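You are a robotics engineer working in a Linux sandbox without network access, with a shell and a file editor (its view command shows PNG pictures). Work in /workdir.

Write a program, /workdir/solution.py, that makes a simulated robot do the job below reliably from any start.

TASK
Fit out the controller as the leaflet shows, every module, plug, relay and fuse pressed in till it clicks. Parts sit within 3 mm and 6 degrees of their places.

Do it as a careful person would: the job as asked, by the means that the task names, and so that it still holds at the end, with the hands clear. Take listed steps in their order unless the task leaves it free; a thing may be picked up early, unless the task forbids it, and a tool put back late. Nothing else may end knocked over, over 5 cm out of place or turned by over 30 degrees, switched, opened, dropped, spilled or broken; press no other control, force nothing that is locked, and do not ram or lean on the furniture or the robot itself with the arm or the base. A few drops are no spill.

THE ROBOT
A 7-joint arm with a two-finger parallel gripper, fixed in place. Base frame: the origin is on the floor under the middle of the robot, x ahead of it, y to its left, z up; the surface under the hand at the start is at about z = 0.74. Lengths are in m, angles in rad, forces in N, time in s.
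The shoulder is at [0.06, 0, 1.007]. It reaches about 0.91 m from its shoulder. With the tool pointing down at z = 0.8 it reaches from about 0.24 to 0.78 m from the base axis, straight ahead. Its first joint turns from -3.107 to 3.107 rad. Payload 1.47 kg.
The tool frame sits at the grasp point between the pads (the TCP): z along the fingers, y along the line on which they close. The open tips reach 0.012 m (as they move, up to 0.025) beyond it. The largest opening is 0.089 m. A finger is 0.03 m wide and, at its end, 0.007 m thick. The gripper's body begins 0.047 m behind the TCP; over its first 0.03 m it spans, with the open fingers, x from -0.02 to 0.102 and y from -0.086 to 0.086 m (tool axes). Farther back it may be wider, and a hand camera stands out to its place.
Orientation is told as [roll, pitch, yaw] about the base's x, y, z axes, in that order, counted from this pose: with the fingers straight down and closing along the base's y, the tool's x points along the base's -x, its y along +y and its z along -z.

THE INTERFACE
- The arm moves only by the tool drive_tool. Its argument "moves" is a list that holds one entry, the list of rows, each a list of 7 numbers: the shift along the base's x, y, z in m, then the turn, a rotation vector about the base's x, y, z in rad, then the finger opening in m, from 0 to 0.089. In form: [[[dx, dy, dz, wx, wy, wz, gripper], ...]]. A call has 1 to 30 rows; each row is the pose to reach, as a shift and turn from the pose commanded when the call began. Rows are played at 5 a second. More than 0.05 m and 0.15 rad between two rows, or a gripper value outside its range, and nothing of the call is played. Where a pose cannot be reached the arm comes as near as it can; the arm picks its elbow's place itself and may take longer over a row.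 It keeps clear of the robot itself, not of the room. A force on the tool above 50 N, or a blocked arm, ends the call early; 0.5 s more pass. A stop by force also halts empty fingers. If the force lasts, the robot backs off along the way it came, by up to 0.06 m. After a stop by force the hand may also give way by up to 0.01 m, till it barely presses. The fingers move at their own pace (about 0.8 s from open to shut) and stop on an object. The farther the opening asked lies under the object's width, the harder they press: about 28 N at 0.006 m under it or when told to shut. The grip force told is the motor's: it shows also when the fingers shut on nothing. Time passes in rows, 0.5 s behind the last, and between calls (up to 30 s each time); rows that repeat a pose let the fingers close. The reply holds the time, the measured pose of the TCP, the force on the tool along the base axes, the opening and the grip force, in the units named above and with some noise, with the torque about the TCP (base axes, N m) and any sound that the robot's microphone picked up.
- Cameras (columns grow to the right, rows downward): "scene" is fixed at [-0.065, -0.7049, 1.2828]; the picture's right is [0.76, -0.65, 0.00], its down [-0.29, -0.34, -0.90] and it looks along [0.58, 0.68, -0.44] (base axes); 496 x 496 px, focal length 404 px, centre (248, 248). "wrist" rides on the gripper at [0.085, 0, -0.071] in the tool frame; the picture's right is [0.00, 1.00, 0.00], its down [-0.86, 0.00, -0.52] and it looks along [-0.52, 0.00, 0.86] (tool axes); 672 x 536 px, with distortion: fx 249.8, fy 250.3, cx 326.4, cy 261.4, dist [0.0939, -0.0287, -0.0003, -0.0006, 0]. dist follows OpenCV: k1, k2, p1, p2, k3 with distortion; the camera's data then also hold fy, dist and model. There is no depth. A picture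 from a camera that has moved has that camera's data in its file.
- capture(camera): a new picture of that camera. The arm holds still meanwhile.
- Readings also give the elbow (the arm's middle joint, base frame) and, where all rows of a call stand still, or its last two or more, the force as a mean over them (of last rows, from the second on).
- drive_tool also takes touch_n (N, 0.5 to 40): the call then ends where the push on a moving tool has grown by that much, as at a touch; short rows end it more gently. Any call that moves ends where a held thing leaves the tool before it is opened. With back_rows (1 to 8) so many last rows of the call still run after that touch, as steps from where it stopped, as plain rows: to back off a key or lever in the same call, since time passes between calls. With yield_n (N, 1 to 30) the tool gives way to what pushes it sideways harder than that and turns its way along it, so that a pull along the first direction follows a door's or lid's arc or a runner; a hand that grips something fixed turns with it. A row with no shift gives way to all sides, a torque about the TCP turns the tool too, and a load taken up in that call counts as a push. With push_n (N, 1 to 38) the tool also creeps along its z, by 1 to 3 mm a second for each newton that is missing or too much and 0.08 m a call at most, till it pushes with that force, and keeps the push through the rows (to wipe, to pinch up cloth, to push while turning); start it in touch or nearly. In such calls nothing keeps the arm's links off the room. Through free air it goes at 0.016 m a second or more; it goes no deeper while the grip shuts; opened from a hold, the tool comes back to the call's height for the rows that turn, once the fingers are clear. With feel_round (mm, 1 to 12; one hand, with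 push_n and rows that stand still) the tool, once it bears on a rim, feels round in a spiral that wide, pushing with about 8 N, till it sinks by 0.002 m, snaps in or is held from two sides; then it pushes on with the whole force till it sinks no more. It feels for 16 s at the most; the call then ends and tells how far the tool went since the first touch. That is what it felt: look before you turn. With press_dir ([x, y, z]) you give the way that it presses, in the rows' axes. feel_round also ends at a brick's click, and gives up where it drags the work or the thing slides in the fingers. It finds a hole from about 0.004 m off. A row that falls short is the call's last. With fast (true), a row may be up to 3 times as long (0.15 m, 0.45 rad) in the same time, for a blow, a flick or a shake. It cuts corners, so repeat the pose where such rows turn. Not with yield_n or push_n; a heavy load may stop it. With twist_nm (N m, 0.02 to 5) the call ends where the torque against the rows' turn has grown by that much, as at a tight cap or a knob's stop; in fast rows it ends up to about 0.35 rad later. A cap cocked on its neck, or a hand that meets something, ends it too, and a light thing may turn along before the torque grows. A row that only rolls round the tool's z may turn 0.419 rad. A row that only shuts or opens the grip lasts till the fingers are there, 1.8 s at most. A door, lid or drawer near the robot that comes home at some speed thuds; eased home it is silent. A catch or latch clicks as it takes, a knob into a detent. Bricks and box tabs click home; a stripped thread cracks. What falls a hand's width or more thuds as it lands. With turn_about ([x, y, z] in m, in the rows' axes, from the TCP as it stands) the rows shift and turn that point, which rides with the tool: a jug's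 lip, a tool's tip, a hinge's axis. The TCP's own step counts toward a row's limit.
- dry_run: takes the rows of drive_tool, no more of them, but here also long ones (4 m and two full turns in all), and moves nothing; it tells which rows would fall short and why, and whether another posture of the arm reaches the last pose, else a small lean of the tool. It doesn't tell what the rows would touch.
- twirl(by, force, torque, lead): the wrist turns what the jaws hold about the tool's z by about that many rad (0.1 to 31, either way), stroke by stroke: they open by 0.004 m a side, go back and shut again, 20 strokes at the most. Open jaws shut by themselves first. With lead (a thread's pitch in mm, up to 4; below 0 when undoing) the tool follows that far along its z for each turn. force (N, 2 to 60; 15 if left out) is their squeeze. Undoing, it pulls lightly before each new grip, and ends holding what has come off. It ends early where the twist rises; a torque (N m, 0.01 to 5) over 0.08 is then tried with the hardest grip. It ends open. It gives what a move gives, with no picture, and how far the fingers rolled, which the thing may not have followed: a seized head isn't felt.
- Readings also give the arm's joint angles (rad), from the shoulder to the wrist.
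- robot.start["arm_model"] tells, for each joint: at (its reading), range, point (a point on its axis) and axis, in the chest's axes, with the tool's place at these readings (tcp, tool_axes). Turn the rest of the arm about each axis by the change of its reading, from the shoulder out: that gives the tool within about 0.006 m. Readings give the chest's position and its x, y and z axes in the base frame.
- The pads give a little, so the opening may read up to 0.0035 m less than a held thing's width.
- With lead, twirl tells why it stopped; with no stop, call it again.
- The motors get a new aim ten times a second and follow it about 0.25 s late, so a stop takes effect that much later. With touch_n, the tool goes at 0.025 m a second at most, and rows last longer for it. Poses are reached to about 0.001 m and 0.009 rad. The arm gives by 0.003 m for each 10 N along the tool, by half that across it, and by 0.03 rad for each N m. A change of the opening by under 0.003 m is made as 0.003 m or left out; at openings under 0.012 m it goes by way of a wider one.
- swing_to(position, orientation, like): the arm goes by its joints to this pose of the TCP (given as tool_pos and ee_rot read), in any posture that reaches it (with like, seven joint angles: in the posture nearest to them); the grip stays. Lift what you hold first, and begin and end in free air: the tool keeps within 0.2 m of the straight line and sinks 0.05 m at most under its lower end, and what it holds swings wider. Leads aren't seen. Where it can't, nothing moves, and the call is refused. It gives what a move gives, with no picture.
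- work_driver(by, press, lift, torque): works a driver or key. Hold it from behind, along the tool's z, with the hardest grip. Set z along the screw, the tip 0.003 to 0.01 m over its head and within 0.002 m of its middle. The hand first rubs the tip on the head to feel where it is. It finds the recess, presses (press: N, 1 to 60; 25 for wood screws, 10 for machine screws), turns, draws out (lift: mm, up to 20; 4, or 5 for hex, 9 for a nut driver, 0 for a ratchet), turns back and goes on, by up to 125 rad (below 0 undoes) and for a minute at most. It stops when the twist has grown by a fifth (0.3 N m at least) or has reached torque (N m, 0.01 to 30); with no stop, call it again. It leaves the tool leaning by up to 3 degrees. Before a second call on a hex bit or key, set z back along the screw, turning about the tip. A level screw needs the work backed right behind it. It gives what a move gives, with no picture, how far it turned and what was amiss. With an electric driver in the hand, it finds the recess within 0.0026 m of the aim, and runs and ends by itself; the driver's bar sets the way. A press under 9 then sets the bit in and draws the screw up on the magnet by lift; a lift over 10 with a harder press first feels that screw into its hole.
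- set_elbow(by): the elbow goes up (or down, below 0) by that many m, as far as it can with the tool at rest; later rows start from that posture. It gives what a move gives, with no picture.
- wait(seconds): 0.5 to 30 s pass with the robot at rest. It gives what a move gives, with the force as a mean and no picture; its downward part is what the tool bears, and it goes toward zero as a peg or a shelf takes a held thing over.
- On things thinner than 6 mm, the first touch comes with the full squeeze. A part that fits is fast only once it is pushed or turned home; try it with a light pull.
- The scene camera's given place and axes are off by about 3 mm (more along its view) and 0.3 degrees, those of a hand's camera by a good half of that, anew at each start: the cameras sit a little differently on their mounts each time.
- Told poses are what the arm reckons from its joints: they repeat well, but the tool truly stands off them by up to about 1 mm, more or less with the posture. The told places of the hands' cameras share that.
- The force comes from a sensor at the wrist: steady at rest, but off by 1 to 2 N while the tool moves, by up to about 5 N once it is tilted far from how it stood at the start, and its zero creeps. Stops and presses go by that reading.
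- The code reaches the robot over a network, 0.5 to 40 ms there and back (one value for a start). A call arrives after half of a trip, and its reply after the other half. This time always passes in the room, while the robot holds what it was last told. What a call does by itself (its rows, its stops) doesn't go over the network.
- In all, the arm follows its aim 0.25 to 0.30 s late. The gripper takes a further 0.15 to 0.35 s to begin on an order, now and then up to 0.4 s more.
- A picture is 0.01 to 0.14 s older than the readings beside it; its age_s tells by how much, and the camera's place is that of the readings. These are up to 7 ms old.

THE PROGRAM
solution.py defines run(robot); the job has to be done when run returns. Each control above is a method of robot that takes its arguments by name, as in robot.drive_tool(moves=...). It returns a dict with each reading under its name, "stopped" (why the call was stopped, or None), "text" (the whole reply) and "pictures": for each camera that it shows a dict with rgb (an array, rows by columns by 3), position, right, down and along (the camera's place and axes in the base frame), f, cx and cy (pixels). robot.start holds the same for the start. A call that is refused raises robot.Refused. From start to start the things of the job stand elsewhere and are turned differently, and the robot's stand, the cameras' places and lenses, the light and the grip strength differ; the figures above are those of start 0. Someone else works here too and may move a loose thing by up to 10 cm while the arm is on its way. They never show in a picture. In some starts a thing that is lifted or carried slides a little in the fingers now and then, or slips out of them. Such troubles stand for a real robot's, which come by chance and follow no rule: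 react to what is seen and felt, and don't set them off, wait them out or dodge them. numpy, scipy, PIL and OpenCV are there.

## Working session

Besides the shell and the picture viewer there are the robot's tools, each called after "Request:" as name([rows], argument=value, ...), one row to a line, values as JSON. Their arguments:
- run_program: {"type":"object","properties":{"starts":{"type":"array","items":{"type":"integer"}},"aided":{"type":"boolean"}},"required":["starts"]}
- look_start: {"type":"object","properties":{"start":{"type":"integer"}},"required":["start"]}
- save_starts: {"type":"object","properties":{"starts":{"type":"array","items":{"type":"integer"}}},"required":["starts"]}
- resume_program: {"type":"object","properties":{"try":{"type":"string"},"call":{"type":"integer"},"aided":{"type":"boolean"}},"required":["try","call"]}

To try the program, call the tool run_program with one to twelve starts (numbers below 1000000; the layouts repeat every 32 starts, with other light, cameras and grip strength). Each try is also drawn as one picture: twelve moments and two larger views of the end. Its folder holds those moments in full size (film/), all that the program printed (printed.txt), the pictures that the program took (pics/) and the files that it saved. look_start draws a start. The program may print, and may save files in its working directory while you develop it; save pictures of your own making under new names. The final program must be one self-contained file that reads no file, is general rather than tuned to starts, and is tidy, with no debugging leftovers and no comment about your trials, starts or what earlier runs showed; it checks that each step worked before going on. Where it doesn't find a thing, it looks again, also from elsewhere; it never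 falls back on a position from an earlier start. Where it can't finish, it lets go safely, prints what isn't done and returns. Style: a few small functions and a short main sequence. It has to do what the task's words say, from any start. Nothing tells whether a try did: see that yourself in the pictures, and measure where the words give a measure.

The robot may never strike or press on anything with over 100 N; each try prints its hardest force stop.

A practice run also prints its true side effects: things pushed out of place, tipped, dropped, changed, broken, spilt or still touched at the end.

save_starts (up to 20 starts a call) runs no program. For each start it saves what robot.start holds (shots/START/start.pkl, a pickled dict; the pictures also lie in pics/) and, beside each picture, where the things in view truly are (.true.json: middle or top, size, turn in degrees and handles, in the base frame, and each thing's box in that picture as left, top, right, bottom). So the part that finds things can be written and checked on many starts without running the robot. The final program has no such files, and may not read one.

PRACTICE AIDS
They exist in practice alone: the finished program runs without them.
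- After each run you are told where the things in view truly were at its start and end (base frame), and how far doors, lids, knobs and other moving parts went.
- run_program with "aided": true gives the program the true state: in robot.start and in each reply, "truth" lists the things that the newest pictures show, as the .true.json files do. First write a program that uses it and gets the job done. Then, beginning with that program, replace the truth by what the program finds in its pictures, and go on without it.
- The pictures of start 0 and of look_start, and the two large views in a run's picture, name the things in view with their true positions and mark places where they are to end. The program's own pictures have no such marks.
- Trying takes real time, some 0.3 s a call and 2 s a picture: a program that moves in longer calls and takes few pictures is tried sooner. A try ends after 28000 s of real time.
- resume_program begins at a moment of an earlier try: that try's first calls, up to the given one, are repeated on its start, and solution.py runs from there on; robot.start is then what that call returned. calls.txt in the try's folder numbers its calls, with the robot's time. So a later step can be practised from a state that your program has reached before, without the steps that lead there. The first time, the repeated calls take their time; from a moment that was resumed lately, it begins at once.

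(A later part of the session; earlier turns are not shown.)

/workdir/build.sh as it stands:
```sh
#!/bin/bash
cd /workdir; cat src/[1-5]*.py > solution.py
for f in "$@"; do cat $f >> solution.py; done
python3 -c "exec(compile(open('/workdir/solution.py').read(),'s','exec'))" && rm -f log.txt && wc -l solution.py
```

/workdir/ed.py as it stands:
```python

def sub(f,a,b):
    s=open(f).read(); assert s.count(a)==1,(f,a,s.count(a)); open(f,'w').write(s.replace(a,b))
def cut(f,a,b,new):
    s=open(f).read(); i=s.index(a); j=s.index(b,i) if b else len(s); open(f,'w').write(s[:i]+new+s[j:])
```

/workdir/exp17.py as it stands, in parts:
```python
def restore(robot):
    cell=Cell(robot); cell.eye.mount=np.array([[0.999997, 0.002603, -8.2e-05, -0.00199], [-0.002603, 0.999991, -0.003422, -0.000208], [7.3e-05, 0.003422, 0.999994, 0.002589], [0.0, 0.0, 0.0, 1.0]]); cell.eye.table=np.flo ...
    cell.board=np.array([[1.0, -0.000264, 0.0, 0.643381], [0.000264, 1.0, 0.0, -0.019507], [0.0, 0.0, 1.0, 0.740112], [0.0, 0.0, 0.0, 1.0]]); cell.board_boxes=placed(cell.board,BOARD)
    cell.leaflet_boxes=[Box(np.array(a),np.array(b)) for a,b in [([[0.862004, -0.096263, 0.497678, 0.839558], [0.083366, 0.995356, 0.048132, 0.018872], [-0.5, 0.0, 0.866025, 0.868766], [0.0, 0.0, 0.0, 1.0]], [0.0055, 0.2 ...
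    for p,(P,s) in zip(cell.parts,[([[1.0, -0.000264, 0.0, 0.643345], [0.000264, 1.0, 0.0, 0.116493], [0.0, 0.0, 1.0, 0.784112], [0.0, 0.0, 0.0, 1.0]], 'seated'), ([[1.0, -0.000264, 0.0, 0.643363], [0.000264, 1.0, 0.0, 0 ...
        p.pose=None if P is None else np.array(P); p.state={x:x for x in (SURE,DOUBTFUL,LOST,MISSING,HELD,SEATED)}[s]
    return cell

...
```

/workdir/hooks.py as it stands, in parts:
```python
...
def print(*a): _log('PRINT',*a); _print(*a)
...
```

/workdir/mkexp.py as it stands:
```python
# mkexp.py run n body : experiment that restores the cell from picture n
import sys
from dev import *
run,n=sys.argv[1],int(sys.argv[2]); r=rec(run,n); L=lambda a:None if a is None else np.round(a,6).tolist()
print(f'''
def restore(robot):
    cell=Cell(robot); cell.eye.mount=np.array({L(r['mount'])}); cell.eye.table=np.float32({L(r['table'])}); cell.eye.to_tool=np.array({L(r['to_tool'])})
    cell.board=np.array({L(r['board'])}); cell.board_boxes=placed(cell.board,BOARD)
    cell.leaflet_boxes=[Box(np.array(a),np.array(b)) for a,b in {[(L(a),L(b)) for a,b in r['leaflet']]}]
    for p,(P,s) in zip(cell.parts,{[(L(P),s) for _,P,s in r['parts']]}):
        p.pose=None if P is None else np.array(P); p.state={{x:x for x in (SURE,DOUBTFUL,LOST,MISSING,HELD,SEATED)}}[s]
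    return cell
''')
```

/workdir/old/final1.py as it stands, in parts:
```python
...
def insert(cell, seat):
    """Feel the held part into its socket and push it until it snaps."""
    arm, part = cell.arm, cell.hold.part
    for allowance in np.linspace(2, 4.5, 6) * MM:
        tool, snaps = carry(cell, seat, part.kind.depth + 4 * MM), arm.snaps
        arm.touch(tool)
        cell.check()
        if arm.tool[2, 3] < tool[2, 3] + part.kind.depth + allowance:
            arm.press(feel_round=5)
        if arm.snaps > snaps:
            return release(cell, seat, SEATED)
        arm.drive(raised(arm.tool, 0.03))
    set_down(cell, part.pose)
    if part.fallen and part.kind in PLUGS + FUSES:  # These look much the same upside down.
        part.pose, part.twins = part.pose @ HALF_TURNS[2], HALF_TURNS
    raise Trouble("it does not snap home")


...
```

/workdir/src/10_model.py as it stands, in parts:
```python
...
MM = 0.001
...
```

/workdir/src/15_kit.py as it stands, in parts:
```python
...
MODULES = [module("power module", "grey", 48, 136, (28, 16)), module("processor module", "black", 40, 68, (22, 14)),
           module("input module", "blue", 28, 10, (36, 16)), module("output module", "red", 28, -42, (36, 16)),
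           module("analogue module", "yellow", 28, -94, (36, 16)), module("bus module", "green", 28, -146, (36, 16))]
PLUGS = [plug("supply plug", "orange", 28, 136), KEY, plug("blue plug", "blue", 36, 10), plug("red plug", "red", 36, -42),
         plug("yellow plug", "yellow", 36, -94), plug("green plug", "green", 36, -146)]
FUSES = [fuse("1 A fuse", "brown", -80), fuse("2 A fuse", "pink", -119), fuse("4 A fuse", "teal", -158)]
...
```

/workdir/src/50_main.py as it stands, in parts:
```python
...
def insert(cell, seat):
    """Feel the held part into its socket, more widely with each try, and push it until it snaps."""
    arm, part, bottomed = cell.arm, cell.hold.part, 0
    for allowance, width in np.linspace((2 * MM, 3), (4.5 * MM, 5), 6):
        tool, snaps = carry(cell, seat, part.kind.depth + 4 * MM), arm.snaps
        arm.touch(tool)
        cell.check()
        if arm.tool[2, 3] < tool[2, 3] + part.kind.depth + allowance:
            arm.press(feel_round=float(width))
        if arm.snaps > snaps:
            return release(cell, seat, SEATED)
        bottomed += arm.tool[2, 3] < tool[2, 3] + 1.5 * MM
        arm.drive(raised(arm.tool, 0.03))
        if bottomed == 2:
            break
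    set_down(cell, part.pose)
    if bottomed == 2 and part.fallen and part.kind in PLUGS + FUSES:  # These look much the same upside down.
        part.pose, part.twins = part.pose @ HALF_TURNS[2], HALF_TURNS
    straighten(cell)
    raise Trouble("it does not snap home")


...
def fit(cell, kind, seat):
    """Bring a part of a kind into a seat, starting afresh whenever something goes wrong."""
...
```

Request:
run_program(starts=[16,19,48,49,50,51,52,53,54,55], aided=true)

```text
start 16: the program ran to its end; ended at 1368 s after 825 calls; force stops 0; side effects: none; picture: runs/042_start16/film.png
truly, at the start (base frame, m): grey power module middle [0.655, 0.419, 0.771], turned -89.0 degrees; orange supply plug middle [0.48, -0.139, 0.753], turned -84.0 degrees; black processor module middle [0.652, -0.237, 0.771], turned -101.0 degrees; purple memory key middle [0.462, 0.295, 0.753], turned -65.0 degrees; blue input module middle [0.7, 0.317, 0.771], turned -103.0 degrees; blue terminal plug middle [0.484, 0.198, 0.753], turned -121.0 degrees; red output module middle [0.726, -0.46, 0.771], turned -117.0 degrees; red terminal plug middle [0.471, -0.335, 0.753], turned -72.0 degrees; yellow analogue module middle [0.693, -0.331, 0.771], turned -82.0 degrees; yellow terminal plug middle [0.459, -0.206, 0.753], turned -113.0 degrees; green bus module middle [0.675, 0.216, 0.771], turned -93.0 degrees; green terminal plug middle [0.574, 0.238, 0.753], turned -108.0 degrees; plug-in relay middle [0.47, 0.357, 0.758], turned -85.0 degrees; plug-in relay middle [0.429, -0.274, 0.758], turned -72.0 degrees; plug-in relay middle [0.522, 0.315, 0.758], turned -107.0 degrees; plug-in relay middle [0.523, -0.323, 0.758], turned -75.0 degrees
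truly, at the end (base frame, m): grey power module middle [0.646, 0.116, 0.787], turned -90.0 degrees; orange supply plug middle [0.628, 0.116, 0.825], turned -90.0 degrees; black processor module middle [0.646, 0.048, 0.787], turned -90.0 degrees; purple memory key middle [0.628, 0.048, 0.825], turned -90.0 degrees; blue input module middle [0.646, -0.01, 0.787], turned -90.0 degrees; blue terminal plug middle [0.628, -0.01, 0.825], turned -90.0 degrees; red output module middle [0.646, -0.062, 0.787], turned -90.0 degrees; red terminal plug middle [0.628, -0.062, 0.825], turned -90.0 degrees; yellow analogue module middle [0.646, -0.114, 0.787], turned -90.0 degrees; yellow terminal plug middle [0.628, -0.114, 0.825], turned -90.0 degrees; green bus module middle [0.646, -0.166, 0.787], turned -90.0 degrees; green terminal plug middle [0.628, -0.166, 0.825], turned -90.0 degrees; plug-in relay middle [0.539, 0.04, 0.776], turned -90.0 degrees; plug-in relay middle [0.539, -0.006, 0.776], turned -90.0 degrees; plug-in relay middle [0.539, 0.086, 0.776], turned -90.0 degrees; plug-in relay middle [0.539, -0.052, 0.776], turned -90.0 degrees
input module: it slipped out of the fingers
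relay: it slipped out of the fingers
All parts are fitted.

start 19: the program ran to its end; ended at 1238 s after 751 calls; force stops 0; side effects: none; picture: runs/042_start19/film.png
truly, at the start (base frame, m): grey power module middle [0.766, 0.43, 0.771], turned -88.0 degrees; orange supply plug middle [0.655, -0.235, 0.753], turned -106.0 degrees; black processor module middle [0.761, -0.233, 0.771], turned -60.0 degrees; purple memory key middle [0.514, 0.359, 0.753], turned -132.0 degrees; blue input module middle [0.666, 0.357, 0.771], turned -108.0 degrees; blue terminal plug middle [0.568, 0.186, 0.753], turned -81.0 degrees; red output module middle [0.778, -0.424, 0.771], turned -104.0 degrees; red terminal plug middle [0.634, -0.285, 0.753], turned -131.0 degrees; yellow analogue module middle [0.736, -0.352, 0.771], turned -107.0 degrees; yellow terminal plug middle [0.458, -0.309, 0.753], turned -111.0 degrees; green bus module middle [0.654, 0.263, 0.771], turned -95.0 degrees; green terminal plug middle [0.668, 0.205, 0.753], turned -85.0 degrees; plug-in relay middle [0.474, 0.4, 0.758], turned -91.0 degrees; plug-in relay middle [0.544, -0.227, 0.758], turned -99.0 degrees; plug-in relay middle [0.379, 0.221, 0.758], turned -118.0 degrees; plug-in relay middle [0.436, -0.223, 0.758], turned -70.0 degrees
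truly, at the end (base frame, m): grey power module middle [0.646, 0.116, 0.787], turned -90.0 degrees; orange supply plug middle [0.628, 0.116, 0.825], turned -90.0 degrees; black processor module middle [0.646, 0.048, 0.787], turned -90.0 degrees; purple memory key middle [0.628, 0.048, 0.825], turned -90.0 degrees; blue input module middle [0.646, -0.01, 0.787], turned -90.0 degrees; blue terminal plug middle [0.628, -0.01, 0.825], turned -90.0 degrees; red output module middle [0.646, -0.062, 0.787], turned -90.0 degrees; red terminal plug middle [0.628, -0.062, 0.825], turned -91.0 degrees; yellow analogue module middle [0.646, -0.114, 0.787], turned -90.0 degrees; yellow terminal plug middle [0.628, -0.114, 0.825], turned -90.0 degrees; green bus module middle [0.646, -0.166, 0.787], turned -90.0 degrees; green terminal plug middle [0.628, -0.166, 0.825], turned -90.0 degrees; plug-in relay middle [0.539, -0.052, 0.776], turned -90.0 degrees; plug-in relay middle [0.539, 0.04, 0.776], turned -90.0 degrees; plug-in relay middle [0.539, 0.086, 0.776], turned -90.0 degrees; plug-in relay middle [0.539, -0.006, 0.776], turned -90.0 degrees
power module: things are not where they were
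All parts are fitted.

start 48: the program ran to its end; ended at 1777 s after 1069 calls; force stops 0; side effects: none; picture: runs/042_start48/film.png
truly, at the start (base frame, m): grey power module middle [0.655, 0.419, 0.771], turned -89.0 degrees; orange supply plug middle [0.48, -0.139, 0.753], turned -84.0 degrees; black processor module middle [0.652, -0.237, 0.771], turned -101.0 degrees; purple memory key middle [0.462, 0.295, 0.753], turned -65.0 degrees; blue input module middle [0.7, 0.317, 0.771], turned -103.0 degrees; blue terminal plug middle [0.484, 0.198, 0.753], turned -121.0 degrees; red output module middle [0.726, -0.46, 0.771], turned -117.0 degrees; red terminal plug middle [0.471, -0.335, 0.753], turned -72.0 degrees; yellow analogue module middle [0.693, -0.331, 0.771], turned -82.0 degrees; yellow terminal plug middle [0.459, -0.206, 0.753], turned -113.0 degrees; green bus module middle [0.675, 0.216, 0.771], turned -93.0 degrees; green terminal plug middle [0.574, 0.238, 0.753], turned -108.0 degrees; plug-in relay middle [0.47, 0.357, 0.758], turned -85.0 degrees; plug-in relay middle [0.429, -0.274, 0.758], turned -72.0 degrees; plug-in relay middle [0.522, 0.315, 0.758], turned -107.0 degrees; plug-in relay middle [0.523, -0.323, 0.758], turned -75.0 degrees
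truly, at the end (base frame, m): grey power module middle [0.646, 0.116, 0.787], turned -90.0 degrees; orange supply plug middle [0.628, 0.116, 0.825], turned -90.0 degrees; black processor module middle [0.646, 0.048, 0.787], turned -90.0 degrees; purple memory key middle [0.628, 0.048, 0.825], turned -90.0 degrees; blue input module middle [0.646, -0.01, 0.787], turned -90.0 degrees; blue terminal plug middle [0.628, -0.01, 0.825], turned -90.0 degrees; red output module middle [0.646, -0.062, 0.787], turned -90.0 degrees; red terminal plug middle [0.628, -0.062, 0.825], turned -90.0 degrees; yellow analogue module middle [0.646, -0.114, 0.787], turned -90.0 degrees; yellow terminal plug middle [0.628, -0.114, 0.825], turned -90.0 degrees; green bus module middle [0.646, -0.166, 0.787], turned -90.0 degrees; green terminal plug middle [0.628, -0.166, 0.825], turned -90.0 degrees; plug-in relay middle [0.539, 0.04, 0.776], turned -90.0 degrees; plug-in relay middle [0.539, -0.006, 0.776], turned -90.0 degrees; plug-in relay middle [0.539, 0.086, 0.777], turned -90.0 degrees; plug-in relay middle [0.539, -0.052, 0.776], turned -90.0 degrees
analogue module: it slipped out of the fingers
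bus module: it does not snap home
bus module: it slipped out of the fingers
bus module: it slipped out of the fingers
memory key: things are not where they were
All parts are fitted.

start 49: the program ran to its end; ended at 1166 s after 715 calls; force stops 0; side effects: none; picture: runs/042_start49/film.png
truly, at the start (base frame, m): grey power module middle [0.798, 0.398, 0.771], turned -118.0 degrees; orange supply plug middle [0.582, -0.272, 0.753], turned -106.0 degrees; black processor module middle [0.68, -0.282, 0.771], turned -75.0 degrees; purple memory key middle [0.68, 0.415, 0.753], turned -102.0 degrees; blue input module middle [0.654, 0.32, 0.771], turned -108.0 degrees; blue terminal plug middle [0.505, 0.235, 0.753], turned -79.0 degrees; red output module middle [0.66, -0.473, 0.771], turned -95.0 degrees; red terminal plug middle [0.591, -0.369, 0.753], turned -72.0 degrees; yellow analogue module middle [0.681, -0.385, 0.771], turned -71.0 degrees; yellow terminal plug middle [0.478, -0.217, 0.753], turned -61.0 degrees; green bus module middle [0.721, 0.232, 0.771], turned -66.0 degrees; green terminal plug middle [0.629, 0.217, 0.753], turned -92.0 degrees; plug-in relay middle [0.43, 0.361, 0.758], turned -100.0 degrees; plug-in relay middle [0.415, -0.264, 0.758], turned -52.0 degrees; plug-in relay middle [0.521, 0.304, 0.758], turned -115.0 degrees; plug-in relay middle [0.466, -0.344, 0.758], turned -56.0 degrees
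truly, at the end (base frame, m): grey power module middle [0.646, 0.116, 0.787], turned -90.0 degrees; orange supply plug middle [0.628, 0.116, 0.825], turned -90.0 degrees; black processor module middle [0.646, 0.048, 0.787], turned -90.0 degrees; purple memory key middle [0.628, 0.048, 0.825], turned -90.0 degrees; blue input module middle [0.646, -0.01, 0.787], turned -90.0 degrees; blue terminal plug middle [0.628, -0.01, 0.825], turned -90.0 degrees; red output module middle [0.646, -0.062, 0.787], turned -90.0 degrees; red terminal plug middle [0.628, -0.062, 0.825], turned -90.0 degrees; yellow analogue module middle [0.646, -0.114, 0.787], turned -90.0 degrees; yellow terminal plug middle [0.628, -0.114, 0.825], turned -90.0 degrees; green bus module middle [0.646, -0.166, 0.787], turned -90.0 degrees; green terminal plug middle [0.628, -0.166, 0.825], turned -90.0 degrees; plug-in relay middle [0.539, -0.052, 0.776], turned -90.0 degrees; plug-in relay middle [0.539, 0.04, 0.776], turned -90.0 degrees; plug-in relay middle [0.539, 0.086, 0.776], turned -90.0 degrees; plug-in relay middle [0.539, -0.006, 0.776], turned -90.0 degrees
yellow plug: the fingers did not shut on it squarely
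All parts are fitted.

start 50: the program ran to its end; ended at 1155 s after 716 calls; force stops 0; side effects: none; picture: runs/042_start50/film.png
truly, at the start (base frame, m): grey power module middle [0.8, 0.371, 0.771], turned -54.0 degrees; orange supply plug middle [0.481, -0.191, 0.753], turned -61.0 degrees; black processor module middle [0.656, -0.285, 0.771], turned -102.0 degrees; purple memory key middle [0.694, 0.384, 0.753], turned -60.0 degrees; blue input module middle [0.803, 0.198, 0.771], turned -115.0 degrees; blue terminal plug middle [0.638, 0.29, 0.753], turned -91.0 degrees; red output module middle [0.709, -0.425, 0.771], turned -88.0 degrees; red terminal plug middle [0.545, -0.381, 0.753], turned -120.0 degrees; yellow analogue module middle [0.664, -0.369, 0.771], turned -89.0 degrees; yellow terminal plug middle [0.493, -0.327, 0.753], turned -108.0 degrees; green bus module middle [0.665, 0.23, 0.771], turned -67.0 degrees; green terminal plug middle [0.449, 0.187, 0.753], turned -111.0 degrees; plug-in relay middle [0.376, 0.257, 0.758], turned -110.0 degrees; plug-in relay middle [0.511, -0.28, 0.758], turned -85.0 degrees; plug-in relay middle [0.453, 0.307, 0.758], turned -91.0 degrees; plug-in relay middle [0.369, -0.335, 0.758], turned -102.0 degrees
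truly, at the end (base frame, m): grey power module middle [0.646, 0.116, 0.787], turned -90.0 degrees; orange supply plug middle [0.628, 0.116, 0.825], turned -90.0 degrees; black processor module middle [0.646, 0.048, 0.787], turned -90.0 degrees; purple memory key middle [0.628, 0.048, 0.825], turned -90.0 degrees; blue input module middle [0.646, -0.01, 0.787], turned -90.0 degrees; blue terminal plug middle [0.628, -0.01, 0.825], turned -90.0 degrees; red output module middle [0.646, -0.062, 0.787], turned -90.0 degrees; red terminal plug middle [0.628, -0.062, 0.825], turned -90.0 degrees; yellow analogue module middle [0.646, -0.114, 0.787], turned -90.0 degrees; yellow terminal plug middle [0.628, -0.114, 0.825], turned -90.0 degrees; green bus module middle [0.646, -0.166, 0.787], turned -90.0 degrees; green terminal plug middle [0.628, -0.166, 0.825], turned -90.0 degrees; plug-in relay middle [0.539, 0.086, 0.776], turned -90.0 degrees; plug-in relay middle [0.539, -0.006, 0.776], turned -90.0 degrees; plug-in relay middle [0.539, 0.04, 0.776], turned -90.0 degrees; plug-in relay middle [0.539, -0.052, 0.776], turned -90.0 degrees
bus module: it slipped out of the fingers
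All parts are fitted.

start 51: the program ran to its end; ended at 1245 s after 717 calls; force stops 0; side effects: none; picture: runs/042_start51/film.png
truly, at the start (base frame, m): grey power module middle [0.766, 0.43, 0.771], turned -88.0 degrees; orange supply plug middle [0.655, -0.235, 0.753], turned -106.0 degrees; black processor module middle [0.761, -0.233, 0.771], turned -60.0 degrees; purple memory key middle [0.514, 0.359, 0.753], turned -132.0 degrees; blue input module middle [0.666, 0.357, 0.771], turned -108.0 degrees; blue terminal plug middle [0.568, 0.186, 0.753], turned -81.0 degrees; red output module middle [0.778, -0.424, 0.771], turned -104.0 degrees; red terminal plug middle [0.634, -0.285, 0.753], turned -131.0 degrees; yellow analogue module middle [0.736, -0.352, 0.771], turned -107.0 degrees; yellow terminal plug middle [0.458, -0.309, 0.753], turned -111.0 degrees; green bus module middle [0.654, 0.263, 0.771], turned -95.0 degrees; green terminal plug middle [0.668, 0.205, 0.753], turned -85.0 degrees; plug-in relay middle [0.474, 0.4, 0.758], turned -91.0 degrees; plug-in relay middle [0.544, -0.227, 0.758], turned -99.0 degrees; plug-in relay middle [0.379, 0.221, 0.758], turned -118.0 degrees; plug-in relay middle [0.436, -0.223, 0.758], turned -70.0 degrees
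truly, at the end (base frame, m): grey power module middle [0.645, 0.116, 0.787], turned -90.0 degrees; orange supply plug middle [0.628, 0.116, 0.825], turned -90.0 degrees; black processor module middle [0.646, 0.048, 0.787], turned -90.0 degrees; purple memory key middle [0.628, 0.048, 0.825], turned -90.0 degrees; blue input module middle [0.646, -0.01, 0.787], turned -90.0 degrees; blue terminal plug middle [0.628, -0.01, 0.825], turned -90.0 degrees; red output module middle [0.646, -0.062, 0.787], turned -90.0 degrees; red terminal plug middle [0.628, -0.062, 0.825], turned -90.0 degrees; yellow analogue module middle [0.646, -0.114, 0.787], turned -90.0 degrees; yellow terminal plug middle [0.628, -0.114, 0.825], turned -90.0 degrees; green bus module middle [0.646, -0.166, 0.787], turned -90.0 degrees; green terminal plug middle [0.628, -0.166, 0.825], turned -90.0 degrees; plug-in relay middle [0.539, -0.052, 0.776], turned -90.0 degrees; plug-in relay middle [0.539, 0.04, 0.776], turned -90.0 degrees; plug-in relay middle [0.539, 0.086, 0.776], turned -90.0 degrees; plug-in relay middle [0.539, -0.006, 0.776], turned -90.0 degrees
All parts are fitted.

start 52: the program ran to its end; ended at 1233 s after 709 calls; force stops 0; side effects: none; picture: runs/042_start52/film.png
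truly, at the start (base frame, m): grey power module middle [0.781, 0.361, 0.771], turned -118.0 degrees; orange supply plug middle [0.546, -0.314, 0.753], turned -98.0 degrees; black processor module middle [0.708, -0.277, 0.771], turned -70.0 degrees; purple memory key middle [0.521, 0.316, 0.753], turned -122.0 degrees; blue input module middle [0.655, 0.303, 0.771], turned -92.0 degrees; blue terminal plug middle [0.45, 0.196, 0.753], turned -84.0 degrees; red output module middle [0.788, -0.358, 0.771], turned -72.0 degrees; red terminal plug middle [0.559, -0.368, 0.753], turned -102.0 degrees; yellow analogue module middle [0.666, -0.374, 0.771], turned -82.0 degrees; yellow terminal plug middle [0.627, -0.28, 0.753], turned -114.0 degrees; green bus module middle [0.667, 0.218, 0.771], turned -93.0 degrees; green terminal plug middle [0.588, 0.221, 0.753], turned -66.0 degrees; plug-in relay middle [0.622, 0.374, 0.758], turned -65.0 degrees; plug-in relay middle [0.385, -0.252, 0.758], turned -106.0 degrees; plug-in relay middle [0.447, 0.261, 0.758], turned -80.0 degrees; plug-in relay middle [0.434, -0.287, 0.758], turned -71.0 degrees
truly, at the end (base frame, m): grey power module middle [0.646, 0.116, 0.787], turned -90.0 degrees; orange supply plug middle [0.628, 0.116, 0.825], turned -91.0 degrees; black processor module middle [0.646, 0.048, 0.787], turned -90.0 degrees; purple memory key middle [0.628, 0.048, 0.825], turned -90.0 degrees; blue input module middle [0.646, -0.01, 0.787], turned -90.0 degrees; blue terminal plug middle [0.628, -0.01, 0.825], turned -90.0 degrees; red output module middle [0.646, -0.062, 0.787], turned -90.0 degrees; red terminal plug middle [0.628, -0.062, 0.825], turned -90.0 degrees; yellow analogue module middle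 [0.646, -0.114, 0.787], turned -90.0 degrees; yellow terminal plug middle [0.628, -0.114, 0.825], turned -90.0 degrees; green bus module middle [0.646, -0.166, 0.787], turned -90.0 degrees; green terminal plug middle [0.628, -0.166, 0.825], turned -90.0 degrees; plug-in relay middle [0.539, -0.052, 0.776], turned -90.0 degrees; plug-in relay middle [0.539, 0.04, 0.776], turned -89.0 degrees; plug-in relay middle [0.539, 0.086, 0.776], turned -90.0 degrees; plug-in relay middle [0.539, -0.006, 0.776], turned -90.0 degrees
All parts are fitted.

start 53: the program ran to its end; ended at 1145 s after 688 calls; force stops 0; side effects: none; picture: runs/042_start53/film.png
truly, at the start (base frame, m): grey power module middle [0.657, 0.451, 0.771], turned -115.0 degrees; orange supply plug middle [0.474, -0.242, 0.753], turned -52.0 degrees; black processor module middle [0.65, -0.254, 0.771], turned -90.0 degrees; purple memory key middle [0.479, 0.417, 0.753], turned -128.0 degrees; blue input module middle [0.741, 0.334, 0.771], turned -72.0 degrees; blue terminal plug middle [0.485, 0.255, 0.753], turned -98.0 degrees; red output module middle [0.675, -0.414, 0.771], turned -85.0 degrees; red terminal plug middle [0.595, -0.407, 0.753], turned -98.0 degrees; yellow analogue module middle [0.701, -0.34, 0.771], turned -69.0 degrees; yellow terminal plug middle [0.436, -0.329, 0.753], turned -97.0 degrees; green bus module middle [0.667, 0.198, 0.771], turned -104.0 degrees; green terminal plug middle [0.633, 0.272, 0.753], turned -73.0 degrees; plug-in relay middle [0.391, 0.378, 0.758], turned -129.0 degrees; plug-in relay middle [0.404, -0.174, 0.758], turned -124.0 degrees; plug-in relay middle [0.431, 0.287, 0.758], turned -111.0 degrees; plug-in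 relay middle [0.422, -0.27, 0.758], turned -127.0 degrees
truly, at the end (base frame, m): grey power module middle [0.646, 0.116, 0.787], turned -90.0 degrees; orange supply plug middle [0.628, 0.116, 0.825], turned -90.0 degrees; black processor module middle [0.646, 0.048, 0.787], turned -90.0 degrees; purple memory key middle [0.628, 0.048, 0.825], turned -90.0 degrees; blue input module middle [0.646, -0.01, 0.787], turned -90.0 degrees; blue terminal plug middle [0.628, -0.01, 0.825], turned -90.0 degrees; red output module middle [0.646, -0.062, 0.787], turned -90.0 degrees; red terminal plug middle [0.628, -0.062, 0.825], turned -90.0 degrees; yellow analogue module middle [0.646, -0.114, 0.787], turned -90.0 degrees; yellow terminal plug middle [0.628, -0.114, 0.825], turned -90.0 degrees; green bus module middle [0.646, -0.166, 0.787], turned -90.0 degrees; green terminal plug middle [0.628, -0.166, 0.825], turned -90.0 degrees; plug-in relay middle [0.539, -0.052, 0.776], turned -90.0 degrees; plug-in relay middle [0.539, 0.04, 0.776], turned -90.0 degrees; plug-in relay middle [0.539, 0.086, 0.776], turned -89.0 degrees; plug-in relay middle [0.539, -0.006, 0.776], turned -90.0 degrees
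All parts are fitted.

start 54: the program ran to its end; ended at 1134 s after 697 calls; force stops 0; side effects: none; picture: runs/042_start54/film.png
truly, at the start (base frame, m): grey power module middle [0.793, 0.357, 0.771], turned -94.0 degrees; orange supply plug middle [0.574, -0.284, 0.753], turned -106.0 degrees; black processor module middle [0.669, -0.276, 0.771], turned -109.0 degrees; purple memory key middle [0.538, 0.412, 0.753], turned -91.0 degrees; blue input module middle [0.781, 0.212, 0.771], turned -91.0 degrees; blue terminal plug middle [0.61, 0.289, 0.753], turned -112.0 degrees; red output module middle [0.684, -0.452, 0.771], turned -75.0 degrees; red terminal plug middle [0.514, -0.334, 0.753], turned -124.0 degrees; yellow analogue module middle [0.671, -0.377, 0.771], turned -56.0 degrees; yellow terminal plug middle [0.475, -0.27, 0.753], turned -68.0 degrees; green bus module middle [0.711, 0.27, 0.771], turned -72.0 degrees; green terminal plug middle [0.614, 0.229, 0.753], turned -78.0 degrees; plug-in relay middle [0.408, 0.294, 0.758], turned -104.0 degrees; plug-in relay middle [0.391, -0.26, 0.758], turned -86.0 degrees; plug-in relay middle [0.506, 0.287, 0.758], turned -122.0 degrees; plug-in relay middle [0.492, -0.224, 0.758], turned -117.0 degrees
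truly, at the end (base frame, m): grey power module middle [0.646, 0.116, 0.787], turned -90.0 degrees; orange supply plug middle [0.628, 0.116, 0.825], turned -90.0 degrees; black processor module middle [0.646, 0.048, 0.787], turned -90.0 degrees; purple memory key middle [0.628, 0.048, 0.825], turned -90.0 degrees; blue input module middle [0.646, -0.01, 0.787], turned -90.0 degrees; blue terminal plug middle [0.628, -0.01, 0.825], turned -90.0 degrees; red output module middle [0.646, -0.062, 0.787], turned -90.0 degrees; red terminal plug middle [0.628, -0.062, 0.825], turned -90.0 degrees; yellow analogue module middle [0.646, -0.114, 0.787], turned -90.0 degrees; yellow terminal plug middle [0.628, -0.114, 0.825], turned -90.0 degrees; green bus module middle [0.646, -0.166, 0.787], turned -90.0 degrees; green terminal plug middle [0.628, -0.166, 0.825], turned -90.0 degrees; plug-in relay middle [0.539, -0.052, 0.776], turned -90.0 degrees; plug-in relay middle [0.539, -0.006, 0.776], turned -90.0 degrees; plug-in relay middle [0.539, 0.086, 0.776], turned -90.0 degrees; plug-in relay middle [0.539, 0.04, 0.776], turned -90.0 degrees
All parts are fitted.

start 55: the program ran to its end; ended at 1123 s after 684 calls; force stops 0; side effects: none; picture: runs/042_start55/film.png
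truly, at the start (base frame, m): grey power module middle [0.67, 0.394, 0.771], turned -56.0 degrees; orange supply plug middle [0.501, -0.278, 0.753], turned -77.0 degrees; black processor module middle [0.69, -0.256, 0.771], turned -90.0 degrees; purple memory key middle [0.542, 0.387, 0.753], turned -74.0 degrees; blue input module middle [0.706, 0.295, 0.771], turned -81.0 degrees; blue terminal plug middle [0.584, 0.285, 0.753], turned -97.0 degrees; red output module middle [0.687, -0.426, 0.771], turned -72.0 degrees; red terminal plug middle [0.558, -0.366, 0.753], turned -122.0 degrees; yellow analogue module middle [0.67, -0.32, 0.771], turned -109.0 degrees; yellow terminal plug middle [0.492, -0.228, 0.753], turned -108.0 degrees; green bus module middle [0.66, 0.214, 0.771], turned -77.0 degrees; green terminal plug middle [0.518, 0.228, 0.753], turned -65.0 degrees; plug-in relay middle [0.417, 0.276, 0.758], turned -73.0 degrees; plug-in relay middle [0.448, -0.303, 0.758], turned -107.0 degrees; plug-in relay middle [0.5, 0.303, 0.758], turned -117.0 degrees; plug-in relay middle [0.446, -0.372, 0.758], turned -87.0 degrees
truly, at the end (base frame, m): grey power module middle [0.646, 0.116, 0.787], turned -90.0 degrees; orange supply plug middle [0.628, 0.116, 0.825], turned -90.0 degrees; black processor module middle [0.646, 0.048, 0.787], turned -90.0 degrees; purple memory key middle [0.628, 0.048, 0.825], turned -90.0 degrees; blue input module middle [0.646, -0.01, 0.787], turned -90.0 degrees; blue terminal plug middle [0.628, -0.01, 0.825], turned -90.0 degrees; red output module middle [0.646, -0.062, 0.787], turned -90.0 degrees; red terminal plug middle [0.628, -0.062, 0.825], turned -90.0 degrees; yellow analogue module middle [0.645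, -0.114, 0.787], turned -90.0 degrees; yellow terminal plug middle [0.628, -0.114, 0.825], turned -90.0 degrees; green bus module middle [0.646, -0.166, 0.787], turned -90.0 degrees; green terminal plug middle [0.628, -0.166, 0.825], turned -90.0 degrees; plug-in relay middle [0.539, 0.04, 0.776], turned -90.0 degrees; plug-in relay middle [0.539, -0.006, 0.776], turned -90.0 degrees; plug-in relay middle [0.539, 0.086, 0.776], turned -90.0 degrees; plug-in relay middle [0.539, -0.052, 0.776], turned -90.0 degrees
All parts are fitted.
```

```bash
cd /workdir && rm -rf runs/042*/pics; python3 tstat2.py 042; grep "UNSEATED\|REFUSED\|CHECK.*\['" runs/042*/log.txt | cut -c1-220
```

```text
module 71 snap 60
  touch 5 2 snap 1 dur [ 9.7 12.5 15.3 16. ] long 1 |dxy| med/max [1.6 1.9]
  touch 6 12 snap 10 dur [ 4.   4.5  9.9 19. ] long 1 |dxy| med/max [0.7 1.3]
  touch 7 21 snap 18 dur [ 4.  7. 16. 19.] long 4 |dxy| med/max [1.2 4.4]
  touch 8 29 snap 25 dur [ 3.8  6.   9.6 19. ] long 2 |dxy| med/max [1.2 4.3]
  touch 9 6 snap 5 dur [ 5.   6.5 10.5 13. ] long 1 |dxy| med/max [0.7 2.1]
  touch 10 1 snap 1 dur [6. 6. 6. 6.] long 0 |dxy| med/max [1.1 1.1]
plug|key 60 snap 60
  touch 5 5 snap 5 dur [5.4 7.  7.  7. ] long 0 |dxy| med/max [0.4 2.6]
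  touch 6 19 snap 19 dur [4. 7. 8. 9.] long 0 |dxy| med/max [0.5 2.1]
  touch 7 33 snap 33 dur [ 3.2  7.   9.  14. ] long 1 |dxy| med/max [0.4 2.6]
  touch 8 3 snap 3 dur [5.  5.  5.8 6. ] long 0 |dxy| med/max [0.8 0.9]
relay 57 snap 50
  touch 6 7 snap 7 dur [ 6.4  8.   9.4 10. ] long 0 |dxy| med/max [1.8 2.2]
  touch 7 30 snap 27 dur [ 4.  9. 17. 19.] long 5 |dxy| med/max [1.6 7.7]
  touch 8 20 snap 16 dur [ 7.6 10.  18.1 19. ] long 8 |dxy| med/max [1.2 2.4]
fuse 30 snap 30
  touch 4 2 snap 2 dur [5. 5. 5. 5.] long 0 |dxy| med/max [0.3 0.4]
  touch 5 9 snap 9 dur [3.  5.  8.2 9. ] long 0 |dxy| med/max [0.5 3.4]
  touch 6 9 snap 9 dur [3.  4.  5.8 9. ] long 0 |dxy| med/max [0.3 2.2]
  touch 7 10 snap 10 dur [ 3.   4.5 11.  11. ] long 0 |dxy| med/max [0.9 2.6]

042_start52 memory key 1 7.0 14 1 [ 2.6 -0.4 -7.7] [-0.1 -0.5  1.1] -0.9  0.5 -0.8 False
runs/042_start16/log.txt:[309|377|p40]    REFUSED it found no way there; nothing moved [0.93, 0.67, 0.01, 1.36, 0.07, 1.54, 0.16] [-1.47, 0.48, 0.05, 1.9, 0.85, 1.59, -2.51]
```

```bash
cd /workdir && sed -n '/MOVE bus module/,/MOVE supply/p' runs/042_start48/log.txt | grep -v "  refine" | cut -c1-190 | head -64; grep -B3 "feel_round.*snaps 0" runs/042*/log.txt | grep -v "start48\|^--\|fell short\|gripped\|held" | cut -c6-170
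```

```text
[483|543|p53] MOVE bus module seat from [671.7 216.3 767.5] yaw-4 up[0.0, 0.0, 1.0] axis 1  lean 0 twist 0.4 tip [-0.  0. -8.]
[493|553|p55]   held (array([0.8, 0.6, 0. ]), [0.56, 0.28], ' ERR[-1.   0.9 -1. ] dyaw0 tilt0')
[493|553|p55]   gripped 0.028 27.4
[499|560|p56]   slide 1.0 [-0.5 -0.  -0.1] [-0.  -0.4  0. ]  ERR[-1.3  0.8 -0.5] dyaw-0 tilt0
[504|566|p56]    drive fell short [ 0.7 -0.2  6.1] [-0.1 -0.1  0. ] [ 1.4 -0.5 -2.1] stopped in row 6: th
[523|591|p56]   press {'feel_round': 3.0} snaps 0 went [-0.5  0.2 -3.5] [ 5.2 -4.4  1. ]
[528|597|p57]   slide 1.0 [-0.5 -0.  -0.1] [-0.  -0.4  0. ]  ERR[-1.3  1.5 -0.3] dyaw0 tilt0
[532|602|p57]    drive fell short [ 0.7 -0.5  5.9] [-0.2 -0.2  0.2] [ 1.  -1.2 -1.1] stopped in row 7: th
[541|613|p57]   press {'feel_round': 3.4} snaps 0 went [-1.3  0.1 -5.7] [ 2.4 -1.3 -0.9]
[545|619|p58]   slide 1.0 [-0.2  0.   0.1] [-0.  -0.5  0. ]  ERR[-0.4  0.6 -0.1] dyaw-0 tilt1
[549|623|p58]    drive fell short [ 0.7 -0.3  6.4] [-0.1  0.1 -0.2] [ 0.7 -0.1 -0.5] stopped in row 7: th
[558|636|p58]   press {'feel_round': 3.8} snaps 0 went [-1.3  0.1 -6. ] [ 2.4 -1.3 -0.5]
[563|643|p59]   slide 1.0 [-0.  -0.   0.1] [-0.  -0.4  0. ]  ERR[-0.8  0.7 -0.3] dyaw-1 tilt1
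[570|650|p59]    drive fell short [0.9 0.1 3.6] [-0.2 -0.1  0. ] [ 0.5 -0.1  0.2] stopped in row 9: th
[582|663|p62] CHECK (0.002, 4) []
[582|663|p62] PRINT bus module: it does not snap home
[584|664|p62]  EXAMINE bus module doubtful
[596|674|p65]  find bus module [63, 64, 65] region [0.672, 0.216, 0.048] 0.57 [671.8 216.9 768. ] yaw-4 up[0.0, 0.0, 1.0]  ERR[-0.7  0.8  0.5] dyaw0 tilt0
[596|675|p65] MOVE bus module seat from [672. 217. 768.] yaw-4 up[0.0, 0.0, 1.0] axis 1  lean 0 twist 0.4 tip [-0.  0. -8.]
[609|686|p67]   held (array([ 0.6,  1.6, -0. ]), [0.53, 0.35], ' ERR[0.1 1.5 0.5] dyaw-1 tilt0')
[609|686|p67]   gripped 0.028 27.9
[611|688|p67] PRINT bus module: it slipped out of the fingers
[613|690|p67]  EXAMINE bus module lost
[616|692|p67]    reply ['heard: thud']
[630|704|p70]  find bus module [68, 69, 70] region [0.672, 0.217, 0.255] 0.88 [669.4 211.  754. ] yaw15 up[-0.0, 1.0, 0.0]  ERR[-0.2  0.1 -1. ] dyaw1 tilt88
[630|705|p70]  EXAMINE bus module doubtful
[644|717|p73]  find bus module [71, 72, 73] region [0.67, 0.212, 0.048] 0.83 [669.4 211.1 754. ] yaw15 up[-0.0, 1.0, 0.0]  ERR[-0.3  0.1 -1. ] dyaw1 tilt88
[644|722|p73] MOVE bus module to [380. 460. 754.] yaw50 up[0.0, 1.0, 0.0] from [669.4 211.3 754.7] yaw15 up[-0.0, 1.0, 0.0] axis 0  lean 0 twist -1.5 tip [ 0. -8. 16.]
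[659|732|p75]   held (array([-0.1, -0. ,  0. ]), [0.71, 0.16], ' ERR[-1.1 -0.3 -0.2] dyaw3 tilt88')
[659|732|p75]   gripped 0.0801 27.6
[663|737|p76]   slide 1.0 [-0.  -1.7  0. ] [ 0.  -1.3  0. ]  ERR[ 0.  -1.  -0.6] dyaw1 tilt84
[669|742|p76]    drive fell short [-0.   0.4  6.1] [-0.  -0.2 -0.3] [ 0.4  0.  -0.2] stopped in row 8: th
[671|743|p76]  EXAMINE bus module doubtful
[686|755|p79]  find bus module [77, 78, 79] region [0.38, 0.46, 0.045] 0.91 [379.8 461.3 754. ] yaw50 up[-0.0, 1.0, 0.0]  ERR[0.5 0.2 0. ] dyaw-164 tilt90
[686|756|p79] MOVE bus module to [ 380. -460.  768.] yaw-50 up[0.0, 0.0, 1.0] from [379.4 461.3 753.9] yaw50 up[-0.0, 1.0, 0.0] axis 0  lean 45 twist -1.8 tip [0.  1.4 7.1]
[696|764|p81]   held (array([-0.4, -0.5,  0. ]), [0.82, 0.38], ' ERR[-0.4 -0.   0.1] dyaw-99 tilt90')
[696|764|p81]   gripped 0.0801 27.7
[702|770|p81]    reply ['heard: thud', 'stopped: the held thing left the tool; the commanded pose is now the measured one']
[702|770|p81]    swing False [0.34, -0.47, -0.01, 0.28, 0.68, 0.04, 0.31] (np.float64(0.29481903184858044), np.float64(0.6811623932561024))
[702|770|p81] PRINT bus module: it slipped out of the fingers
[704|772|p81]  EXAMINE bus module lost
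[720|785|p84]  find bus module [82, 83, 84] region [0.48, -0.184, 0.24] 0.89 [397.8 -39.1 754. ] yaw138 up[0.0, -1.0, -0.0]  ERR[-0.6  0.3  0. ] dyaw108 tilt90
[720|786|p84]  EXAMINE supply plug lost
[736|804|p87]  find supply plug [85, 86, 87] region [0.484, -0.138, 0.243] 0.76 [ 474.8 -193.   748.3] yaw7 up[-0.03, 1.0, -0.0]  ERR[-1.2  0.   0.3] dyaw-1 tilt90
[736|805|p87]  EXAMINE bus module doubtful
[757|822|p90]  find bus module [88, 89, 90] region [0.398, -0.039, 0.045] 0.91 [397.2 -39.1 754. ] yaw-41 up[0.0, 1.0, 0.0]  ERR[ 1.1 -1.7  0. ] dyaw-72 tilt90
[757|823|p90] MOVE bus module to [380. -20. 768.] yaw-3 up[0.0, 0.0, 1.0] from [397.5 -39.  753.7] yaw-42 up[0.0, 1.0, 0.0] axis 0  lean 50 twist -1.6 tip [ 0.   3.1 -2.6]
[766|834|p92]   held (array([-0.6,  1.5,  0. ]), [0.85, 0.56], ' ERR[ 1. -1. -0.] dyaw-125 tilt90')
[766|834|p92]   gripped 0.0801 27.7
[779|848|p93]   slide 1.0 [-0.  -0.1 -0.1] [ 0.  0. -0.]  ERR[ 2.3 -0.   0.2] dyaw180 tilt0
[782|851|p93]    drive fell short [0.3 0.1 3.4] [-0.1 -0.1 -0.1] [0.1 0.5 0.5] stopped in row 9: th
[784|853|p93]  EXAMINE bus module doubtful
[799|868|p96]  find bus module [94, 95, 96] region [0.38, -0.02, 0.045] 0.67 [379.8 -19.2 768. ] yaw177 up[0.0, 0.0, 1.0]  ERR[-0.7 -0.1  0.5] dyaw0 tilt0
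[799|868|p96] MOVE bus module seat from [379.6 -19.2 768.3] yaw177 up[0.0, 0.0, 1.0] axis 0  lean 5 twist -1.5 tip [ 0.   0.2 -2. ]
[809|878|p98]   held (array([-1. ,  0.1,  0. ]), [0.69, 0.42], ' ERR[-0.8 -0.2  0.5] dyaw-0 tilt0')
[809|878|p98]   gripped 0.0801 27.4
[815|888|p99]   slide 1.0 [-0.  -0.2  0.1] [ 0.  0. -0.]  ERR[-0.3  0.3  0. ] dyaw0 tilt0
[820|894|p99]    drive fell short [ 0.5 -0.4  7. ] [-0.3 -0.3  0.2] [ 1.6 -0.6 -1.7] stopped in row 6: th
[831|909|p99]   press {'feel_round': 3.0} snaps 1 went [ 1.4 -0.3 -6.6] [-0.5  0.4  0.6]
[844|921|p99]    drive fell short [ 0.2 -0.4  3.8] [0.1 0.2 0. ] [0.3 0.2 0.6] stopped in row 22: t
[848|926|p99]   press {'slant': 0.42} snaps 0 went [-1.   0.5 -0.5] [-1.2  0.   3.6]
[855|933|p99]    drive fell short [ 0.1 -0.2  3.3] [0.1 0.2 0. ] [-0.1 -0.1  1. ] stopped in row 13: t
[859|937|p99]   press {'slant': 0.42} snaps 0 went [ 0.  -0.1  0.2] [ 0.4 -0.2  4. ]
[870|952|p102] CHECK (0.002, 4) []
042_start16/log.txt-[414|481|p50]   slide 1.0 [-0.3 -0.   0. ] [-0.  -0.6  0. ]  ERR[-0.6  0.9  0.2] dyaw-0 tilt0
042_start16/log.txt:[427|500|p50]   press {'feel_round': 3.0} snaps 0 went [-0.9 -1.  -7.1] [ 1.8  0.2 -0.3]
042_start16/log.txt-[1117|1251|p101]   slide 1.0 [1.  0.  0.7] [0.  1.2 0. ]  ERR[-0.5  1.1 -0. ] dyaw0 tilt0
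042_start16/log.txt:[1140|1277|p101]   press {'feel_round': 3.0} snaps 0 went [-0.2  0.  -2.8] [ 2.7 -0.1  2.6]
042_start19/log.txt-[365|433|p43]   slide 1.0 [-0. -0.  0.] [0. 0. 0.]  ERR[-1.8  0.7  0.5] dyaw-0 tilt0
042_start19/log.txt:[387|456|p43]   press {'feel_round': 3.0} snaps 0 went [ 2.9  3.2 -5.6] [-1.1 -3.   4. ]
042_start49/log.txt-[99|151|p21]   slide 1.0 [-0.  -0.3  0.3] [-0.  -0.3 -0. ]  ERR[ 0.4 -1.3 -0.1] dyaw-0 tilt0
042_start49/log.txt:[112|166|p21]   press {'feel_round': 3.0} snaps 0 went [-1.2 -1.5 -6.7] [ 1.5  0.  -0.9]
042_start50/log.txt-[314|347|p33]   slide 1.0 [ -0.3  -0.6 -19.8] [ 0.   0.2 -0. ]  ERR[1.9 0.5 0.8] dyaw0 tilt0
042_start50/log.txt:[336|372|p33]   press {'feel_round': 3.0} snaps 0 went [-0.2  0.9 -5.4] [ 2.8 -4.4 -0.4]
042_start51/log.txt-[155|211|p24]   slide 1.0 [0.2 0.  0.2] [ 0.   0.2 -0. ]  ERR[-0.4 -0.6 -0.1] dyaw0 tilt0
042_start51/log.txt:[170|230|p24]   press {'feel_round': 3.0} snaps 0 went [ 2.9  0.4 -6.2] [-1.7  0.4 -1.2]
042_start51/log.txt-[809|873|p64]   slide 1.0 [ 0.3 -0.   0.3] [-0. -0.  0.]  ERR[158.  -90.2  70.3] dyaw28 tilt0
042_start51/log.txt:[832|905|p64]   press {'feel_round': 3.0} snaps 0 went [ 1.2 -0.1 -3.3] [ 7.4 -1.2  2.4]
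042_start51/log.txt-[881|968|p68]   slide 1.0 [0.2 0.  0.3] [-0.   0.1 -0. ]  ERR[-0.8 -1.1  0.2] dyaw-0 tilt0
042_start51/log.txt:[903|999|p68]   press {'feel_round': 3.0} snaps 0 went [-0.7 -0.1 -3.7] [7.  0.3 1.4]
042_start51/log.txt-[1051|1169|p78]   slide 1.0 [-0.4 -0.  -0.2] [ 0.  -0.4  0. ]  ERR[-1.1 -1.3 -0.9] dyaw0 tilt0
042_start51/log.txt:[1073|1193|p78]   press {'feel_round': 3.0} snaps 0 went [-0.6 -0.1 -3.5] [5.1 3.2 4.6]
042_start52/log.txt-[286|350|p30]   slide 1.0 [ 0.  -0.   0.3] [0.  0.2 0. ]  ERR[-1.4  0.4 -0.7] dyaw-0 tilt0
042_start52/log.txt:[300|367|p30]   press {'feel_round': 3.0} snaps 0 went [ 3.3  0.  -5.5] [-2.5 -0.8 -0.5]
042_start52/log.txt-[354|418|p34]   slide 1.0 [ 0.1 -0.   0.1] [0.  0.1 0. ]  ERR[-0.6 -0.1 -0.2] dyaw-0 tilt1
042_start52/log.txt:[378|448|p34]   press {'feel_round': 3.0} snaps 0 went [ 4.4  0.3 -3.9] [ 3.  -1.9  0.6]
042_start52/log.txt-[947|1067|p71]   slide 1.0 [1.  0.  0.9] [-0.   0.5  0. ]  ERR[ 0.1 -0.1  0.2] dyaw0 tilt0
042_start52/log.txt:[971|1096|p71]   press {'feel_round': 3.0} snaps 0 went [-0.7  0.  -3. ] [ 7.9 -0.8  2.1]
042_start53/log.txt-[783|872|p63]   slide 1.0 [-0.2 -0.  -0.2] [-0.  -0.2  0. ]  ERR[ 106.7 -153.3   50.2] dyaw21 tilt0
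042_start53/log.txt:[804|898|p63]   press {'feel_round': 3.0} snaps 0 went [-1.2  0.6 -2. ] [2.6 2.9 1.6]
042_start54/log.txt-[151|187|p24]   slide 1.0 [-0.4 -0.  -0.2] [-0.  -0.2  0. ]  ERR[ 0.8 -1.   0.3] dyaw0 tilt0
042_start54/log.txt:[162|200|p24]   press {'feel_round': 3.0} snaps 0 went [-1.7  1.3 -7.8] [ 0.4  0.  -0.3]
042_start54/log.txt-[790|822|p64]   slide 1.0 [-0.  -0.  -0.1] [0.  0.2 0. ]  ERR[  34.2 -156.4   69.9] dyaw32 tilt0
042_start54/log.txt:[813|851|p64]   press {'feel_round': 3.0} snaps 0 went [-6.8  3.7  1.5] [ 1.4 -4.8  7.6]
```

```bash
cd /workdir && python3 - <<'E'
from ed import *
f='src/50_main.py'
sub(f,'''        bottomed += arm.tool[2, 3] < tool[2, 3] + 1.5 * MM
''','''        if part.fallen and part.kind in PLUGS + FUSES:  # These look much the same upside down.
            bottomed += arm.tool[2, 3] < tool[2, 3] + 1.5 * MM
''')
sub(f,'''    if bottomed == 2 and part.fallen and part.kind in PLUGS + FUSES:  # These look much the same upside down.
''','''    if bottomed == 2:
''')
E
python3 mkexp.py 037_start19 19 > exp17.py && cat >> exp17.py <<'E'
def run(robot):
    cell=restore(robot); print(fit(cell,MODULES[0],cell.board@MODULES[0].seats[0]))
E
./build.sh hooks.py exp17.py
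```

```text
1511 solution.py
```

Request:
resume_program(try="037_start19", call=60, aided=true)

```text
start 19: the program ran to its end; ended at 146 s after 35 calls; force stops 0; side effects: none; picture: runs/043_start19/film.png
truly, at the start (base frame, m): grey power module middle [0.766, 0.43, 0.771], turned -88.0 degrees; orange supply plug middle [0.655, -0.235, 0.753], turned -106.0 degrees; black processor module middle [0.761, -0.233, 0.771], turned -60.0 degrees; purple memory key middle [0.514, 0.359, 0.753], turned -132.0 degrees; blue input module middle [0.666, 0.357, 0.771], turned -108.0 degrees; blue terminal plug middle [0.568, 0.186, 0.753], turned -81.0 degrees; red output module middle [0.778, -0.424, 0.771], turned -104.0 degrees; red terminal plug middle [0.634, -0.285, 0.753], turned -131.0 degrees; yellow analogue module middle [0.736, -0.352, 0.771], turned -107.0 degrees; yellow terminal plug middle [0.458, -0.309, 0.753], turned -111.0 degrees; green bus module middle [0.654, 0.263, 0.771], turned -95.0 degrees; green terminal plug middle [0.668, 0.205, 0.753], turned -85.0 degrees; plug-in relay middle [0.474, 0.4, 0.758], turned -91.0 degrees; plug-in relay middle [0.544, -0.227, 0.758], turned -99.0 degrees; plug-in relay middle [0.379, 0.221, 0.758], turned -118.0 degrees; plug-in relay middle [0.436, -0.223, 0.758], turned -70.0 degrees
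truly, at the end (base frame, m): grey power module middle [0.646, 0.116, 0.787], turned -90.0 degrees; orange supply plug middle [0.655, -0.235, 0.753], turned -106.0 degrees; black processor module middle [0.761, -0.233, 0.771], turned -60.0 degrees; purple memory key middle [0.514, 0.359, 0.753], turned -132.0 degrees; blue input module middle [0.666, 0.357, 0.771], turned -108.0 degrees; blue terminal plug middle [0.568, 0.186, 0.753], turned -81.0 degrees; red output module middle [0.778, -0.424, 0.771], turned -104.0 degrees; red terminal plug middle [0.634, -0.285, 0.753], turned -131.0 degrees; yellow analogue module middle [0.736, -0.352, 0.771], turned -107.0 degrees; yellow terminal plug middle [0.458, -0.309, 0.753], turned -111.0 degrees; green bus module middle [0.654, 0.263, 0.771], turned -95.0 degrees; green terminal plug middle [0.668, 0.205, 0.753], turned -85.0 degrees; plug-in relay middle [0.474, 0.4, 0.758], turned -91.0 degrees; plug-in relay middle [0.544, -0.227, 0.758], turned -99.0 degrees; plug-in relay middle [0.379, 0.221, 0.758], turned -118.0 degrees; plug-in relay middle [0.436, -0.223, 0.758], turned -70.0 degrees
True
```

```bash
cd /workdir && grep -v "  refine" runs/043_start19/log.txt | cut -c1-200; rm -rf runs/043*/pics; ./build.sh hooks.py
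```

```text
[91|74|p0]    reply ['taken']
[91|75|p0] MOVE power module seat from [763.7 431.2 768. ] yaw2 up[0.0, 0.0, 1.0] axis 1  lean 40 twist 0.6 tip [11.3  0.  -1. ]
[100|85|p2]   held (array([-0. ,  0.2, -0. ]), [0.48, 0.46], ' ERR[-0.6  0.6  0.4] dyaw-1 tilt0')
[100|85|p2]   gripped 0.048 28.0
[102|88|p2]    REFUSED it found no way there; nothing moved [0.78, 0.65, -0.23, 1.61, -0.69, 0.39, 1.19] [0.56, 0.47, -0.51, 1.98, -1.95, -0.12, 2.17]
[102|88|p2]    route 1 3 [[674.0, 381.0, 904.0], [423.0, 153.0, 950.0], [639.0, 117.0, 875.0]]
[109|98|p3]   slide 1.0 [-0.   0.  -0.1] [-0.  -0.1 -0. ]  ERR[-0.4  1.2 -0.4] dyaw0 tilt0
[114|105|p3]    drive fell short [-0.1 -0.6  8.2] [-0.3 -0.1 -0.1] [-0.4 -0.9 -1.6] stopped in row 5: th
[117|112|p3]   press {'feel_round': 3.0} snaps 1 went [ 1.5 -0.3 -8.4] [-0.6 -0.6  0.9]
[130|126|p3]    drive fell short [-0.2  0.1  2.8] [-0.1  0.  -0.3] [-0.5  0.4  0.5] stopped in row 23: t
[134|131|p3]   press {'slant': 0.42} snaps 0 went [ 0.  -0.1  0. ] [0.5 0.4 3.7]
[141|139|p3]    drive fell short [0.1 0.3 3. ] [-0.1 -0.1 -0.3] [-0.5  0.3  0.5] stopped in row 13: t
[145|143|p3]   press {'slant': 0.42} snaps 0 went [0.  0.1 0. ] [-0.7 -0.4  4.2]
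[146|145|p3] PRINT True
1500 solution.py
```

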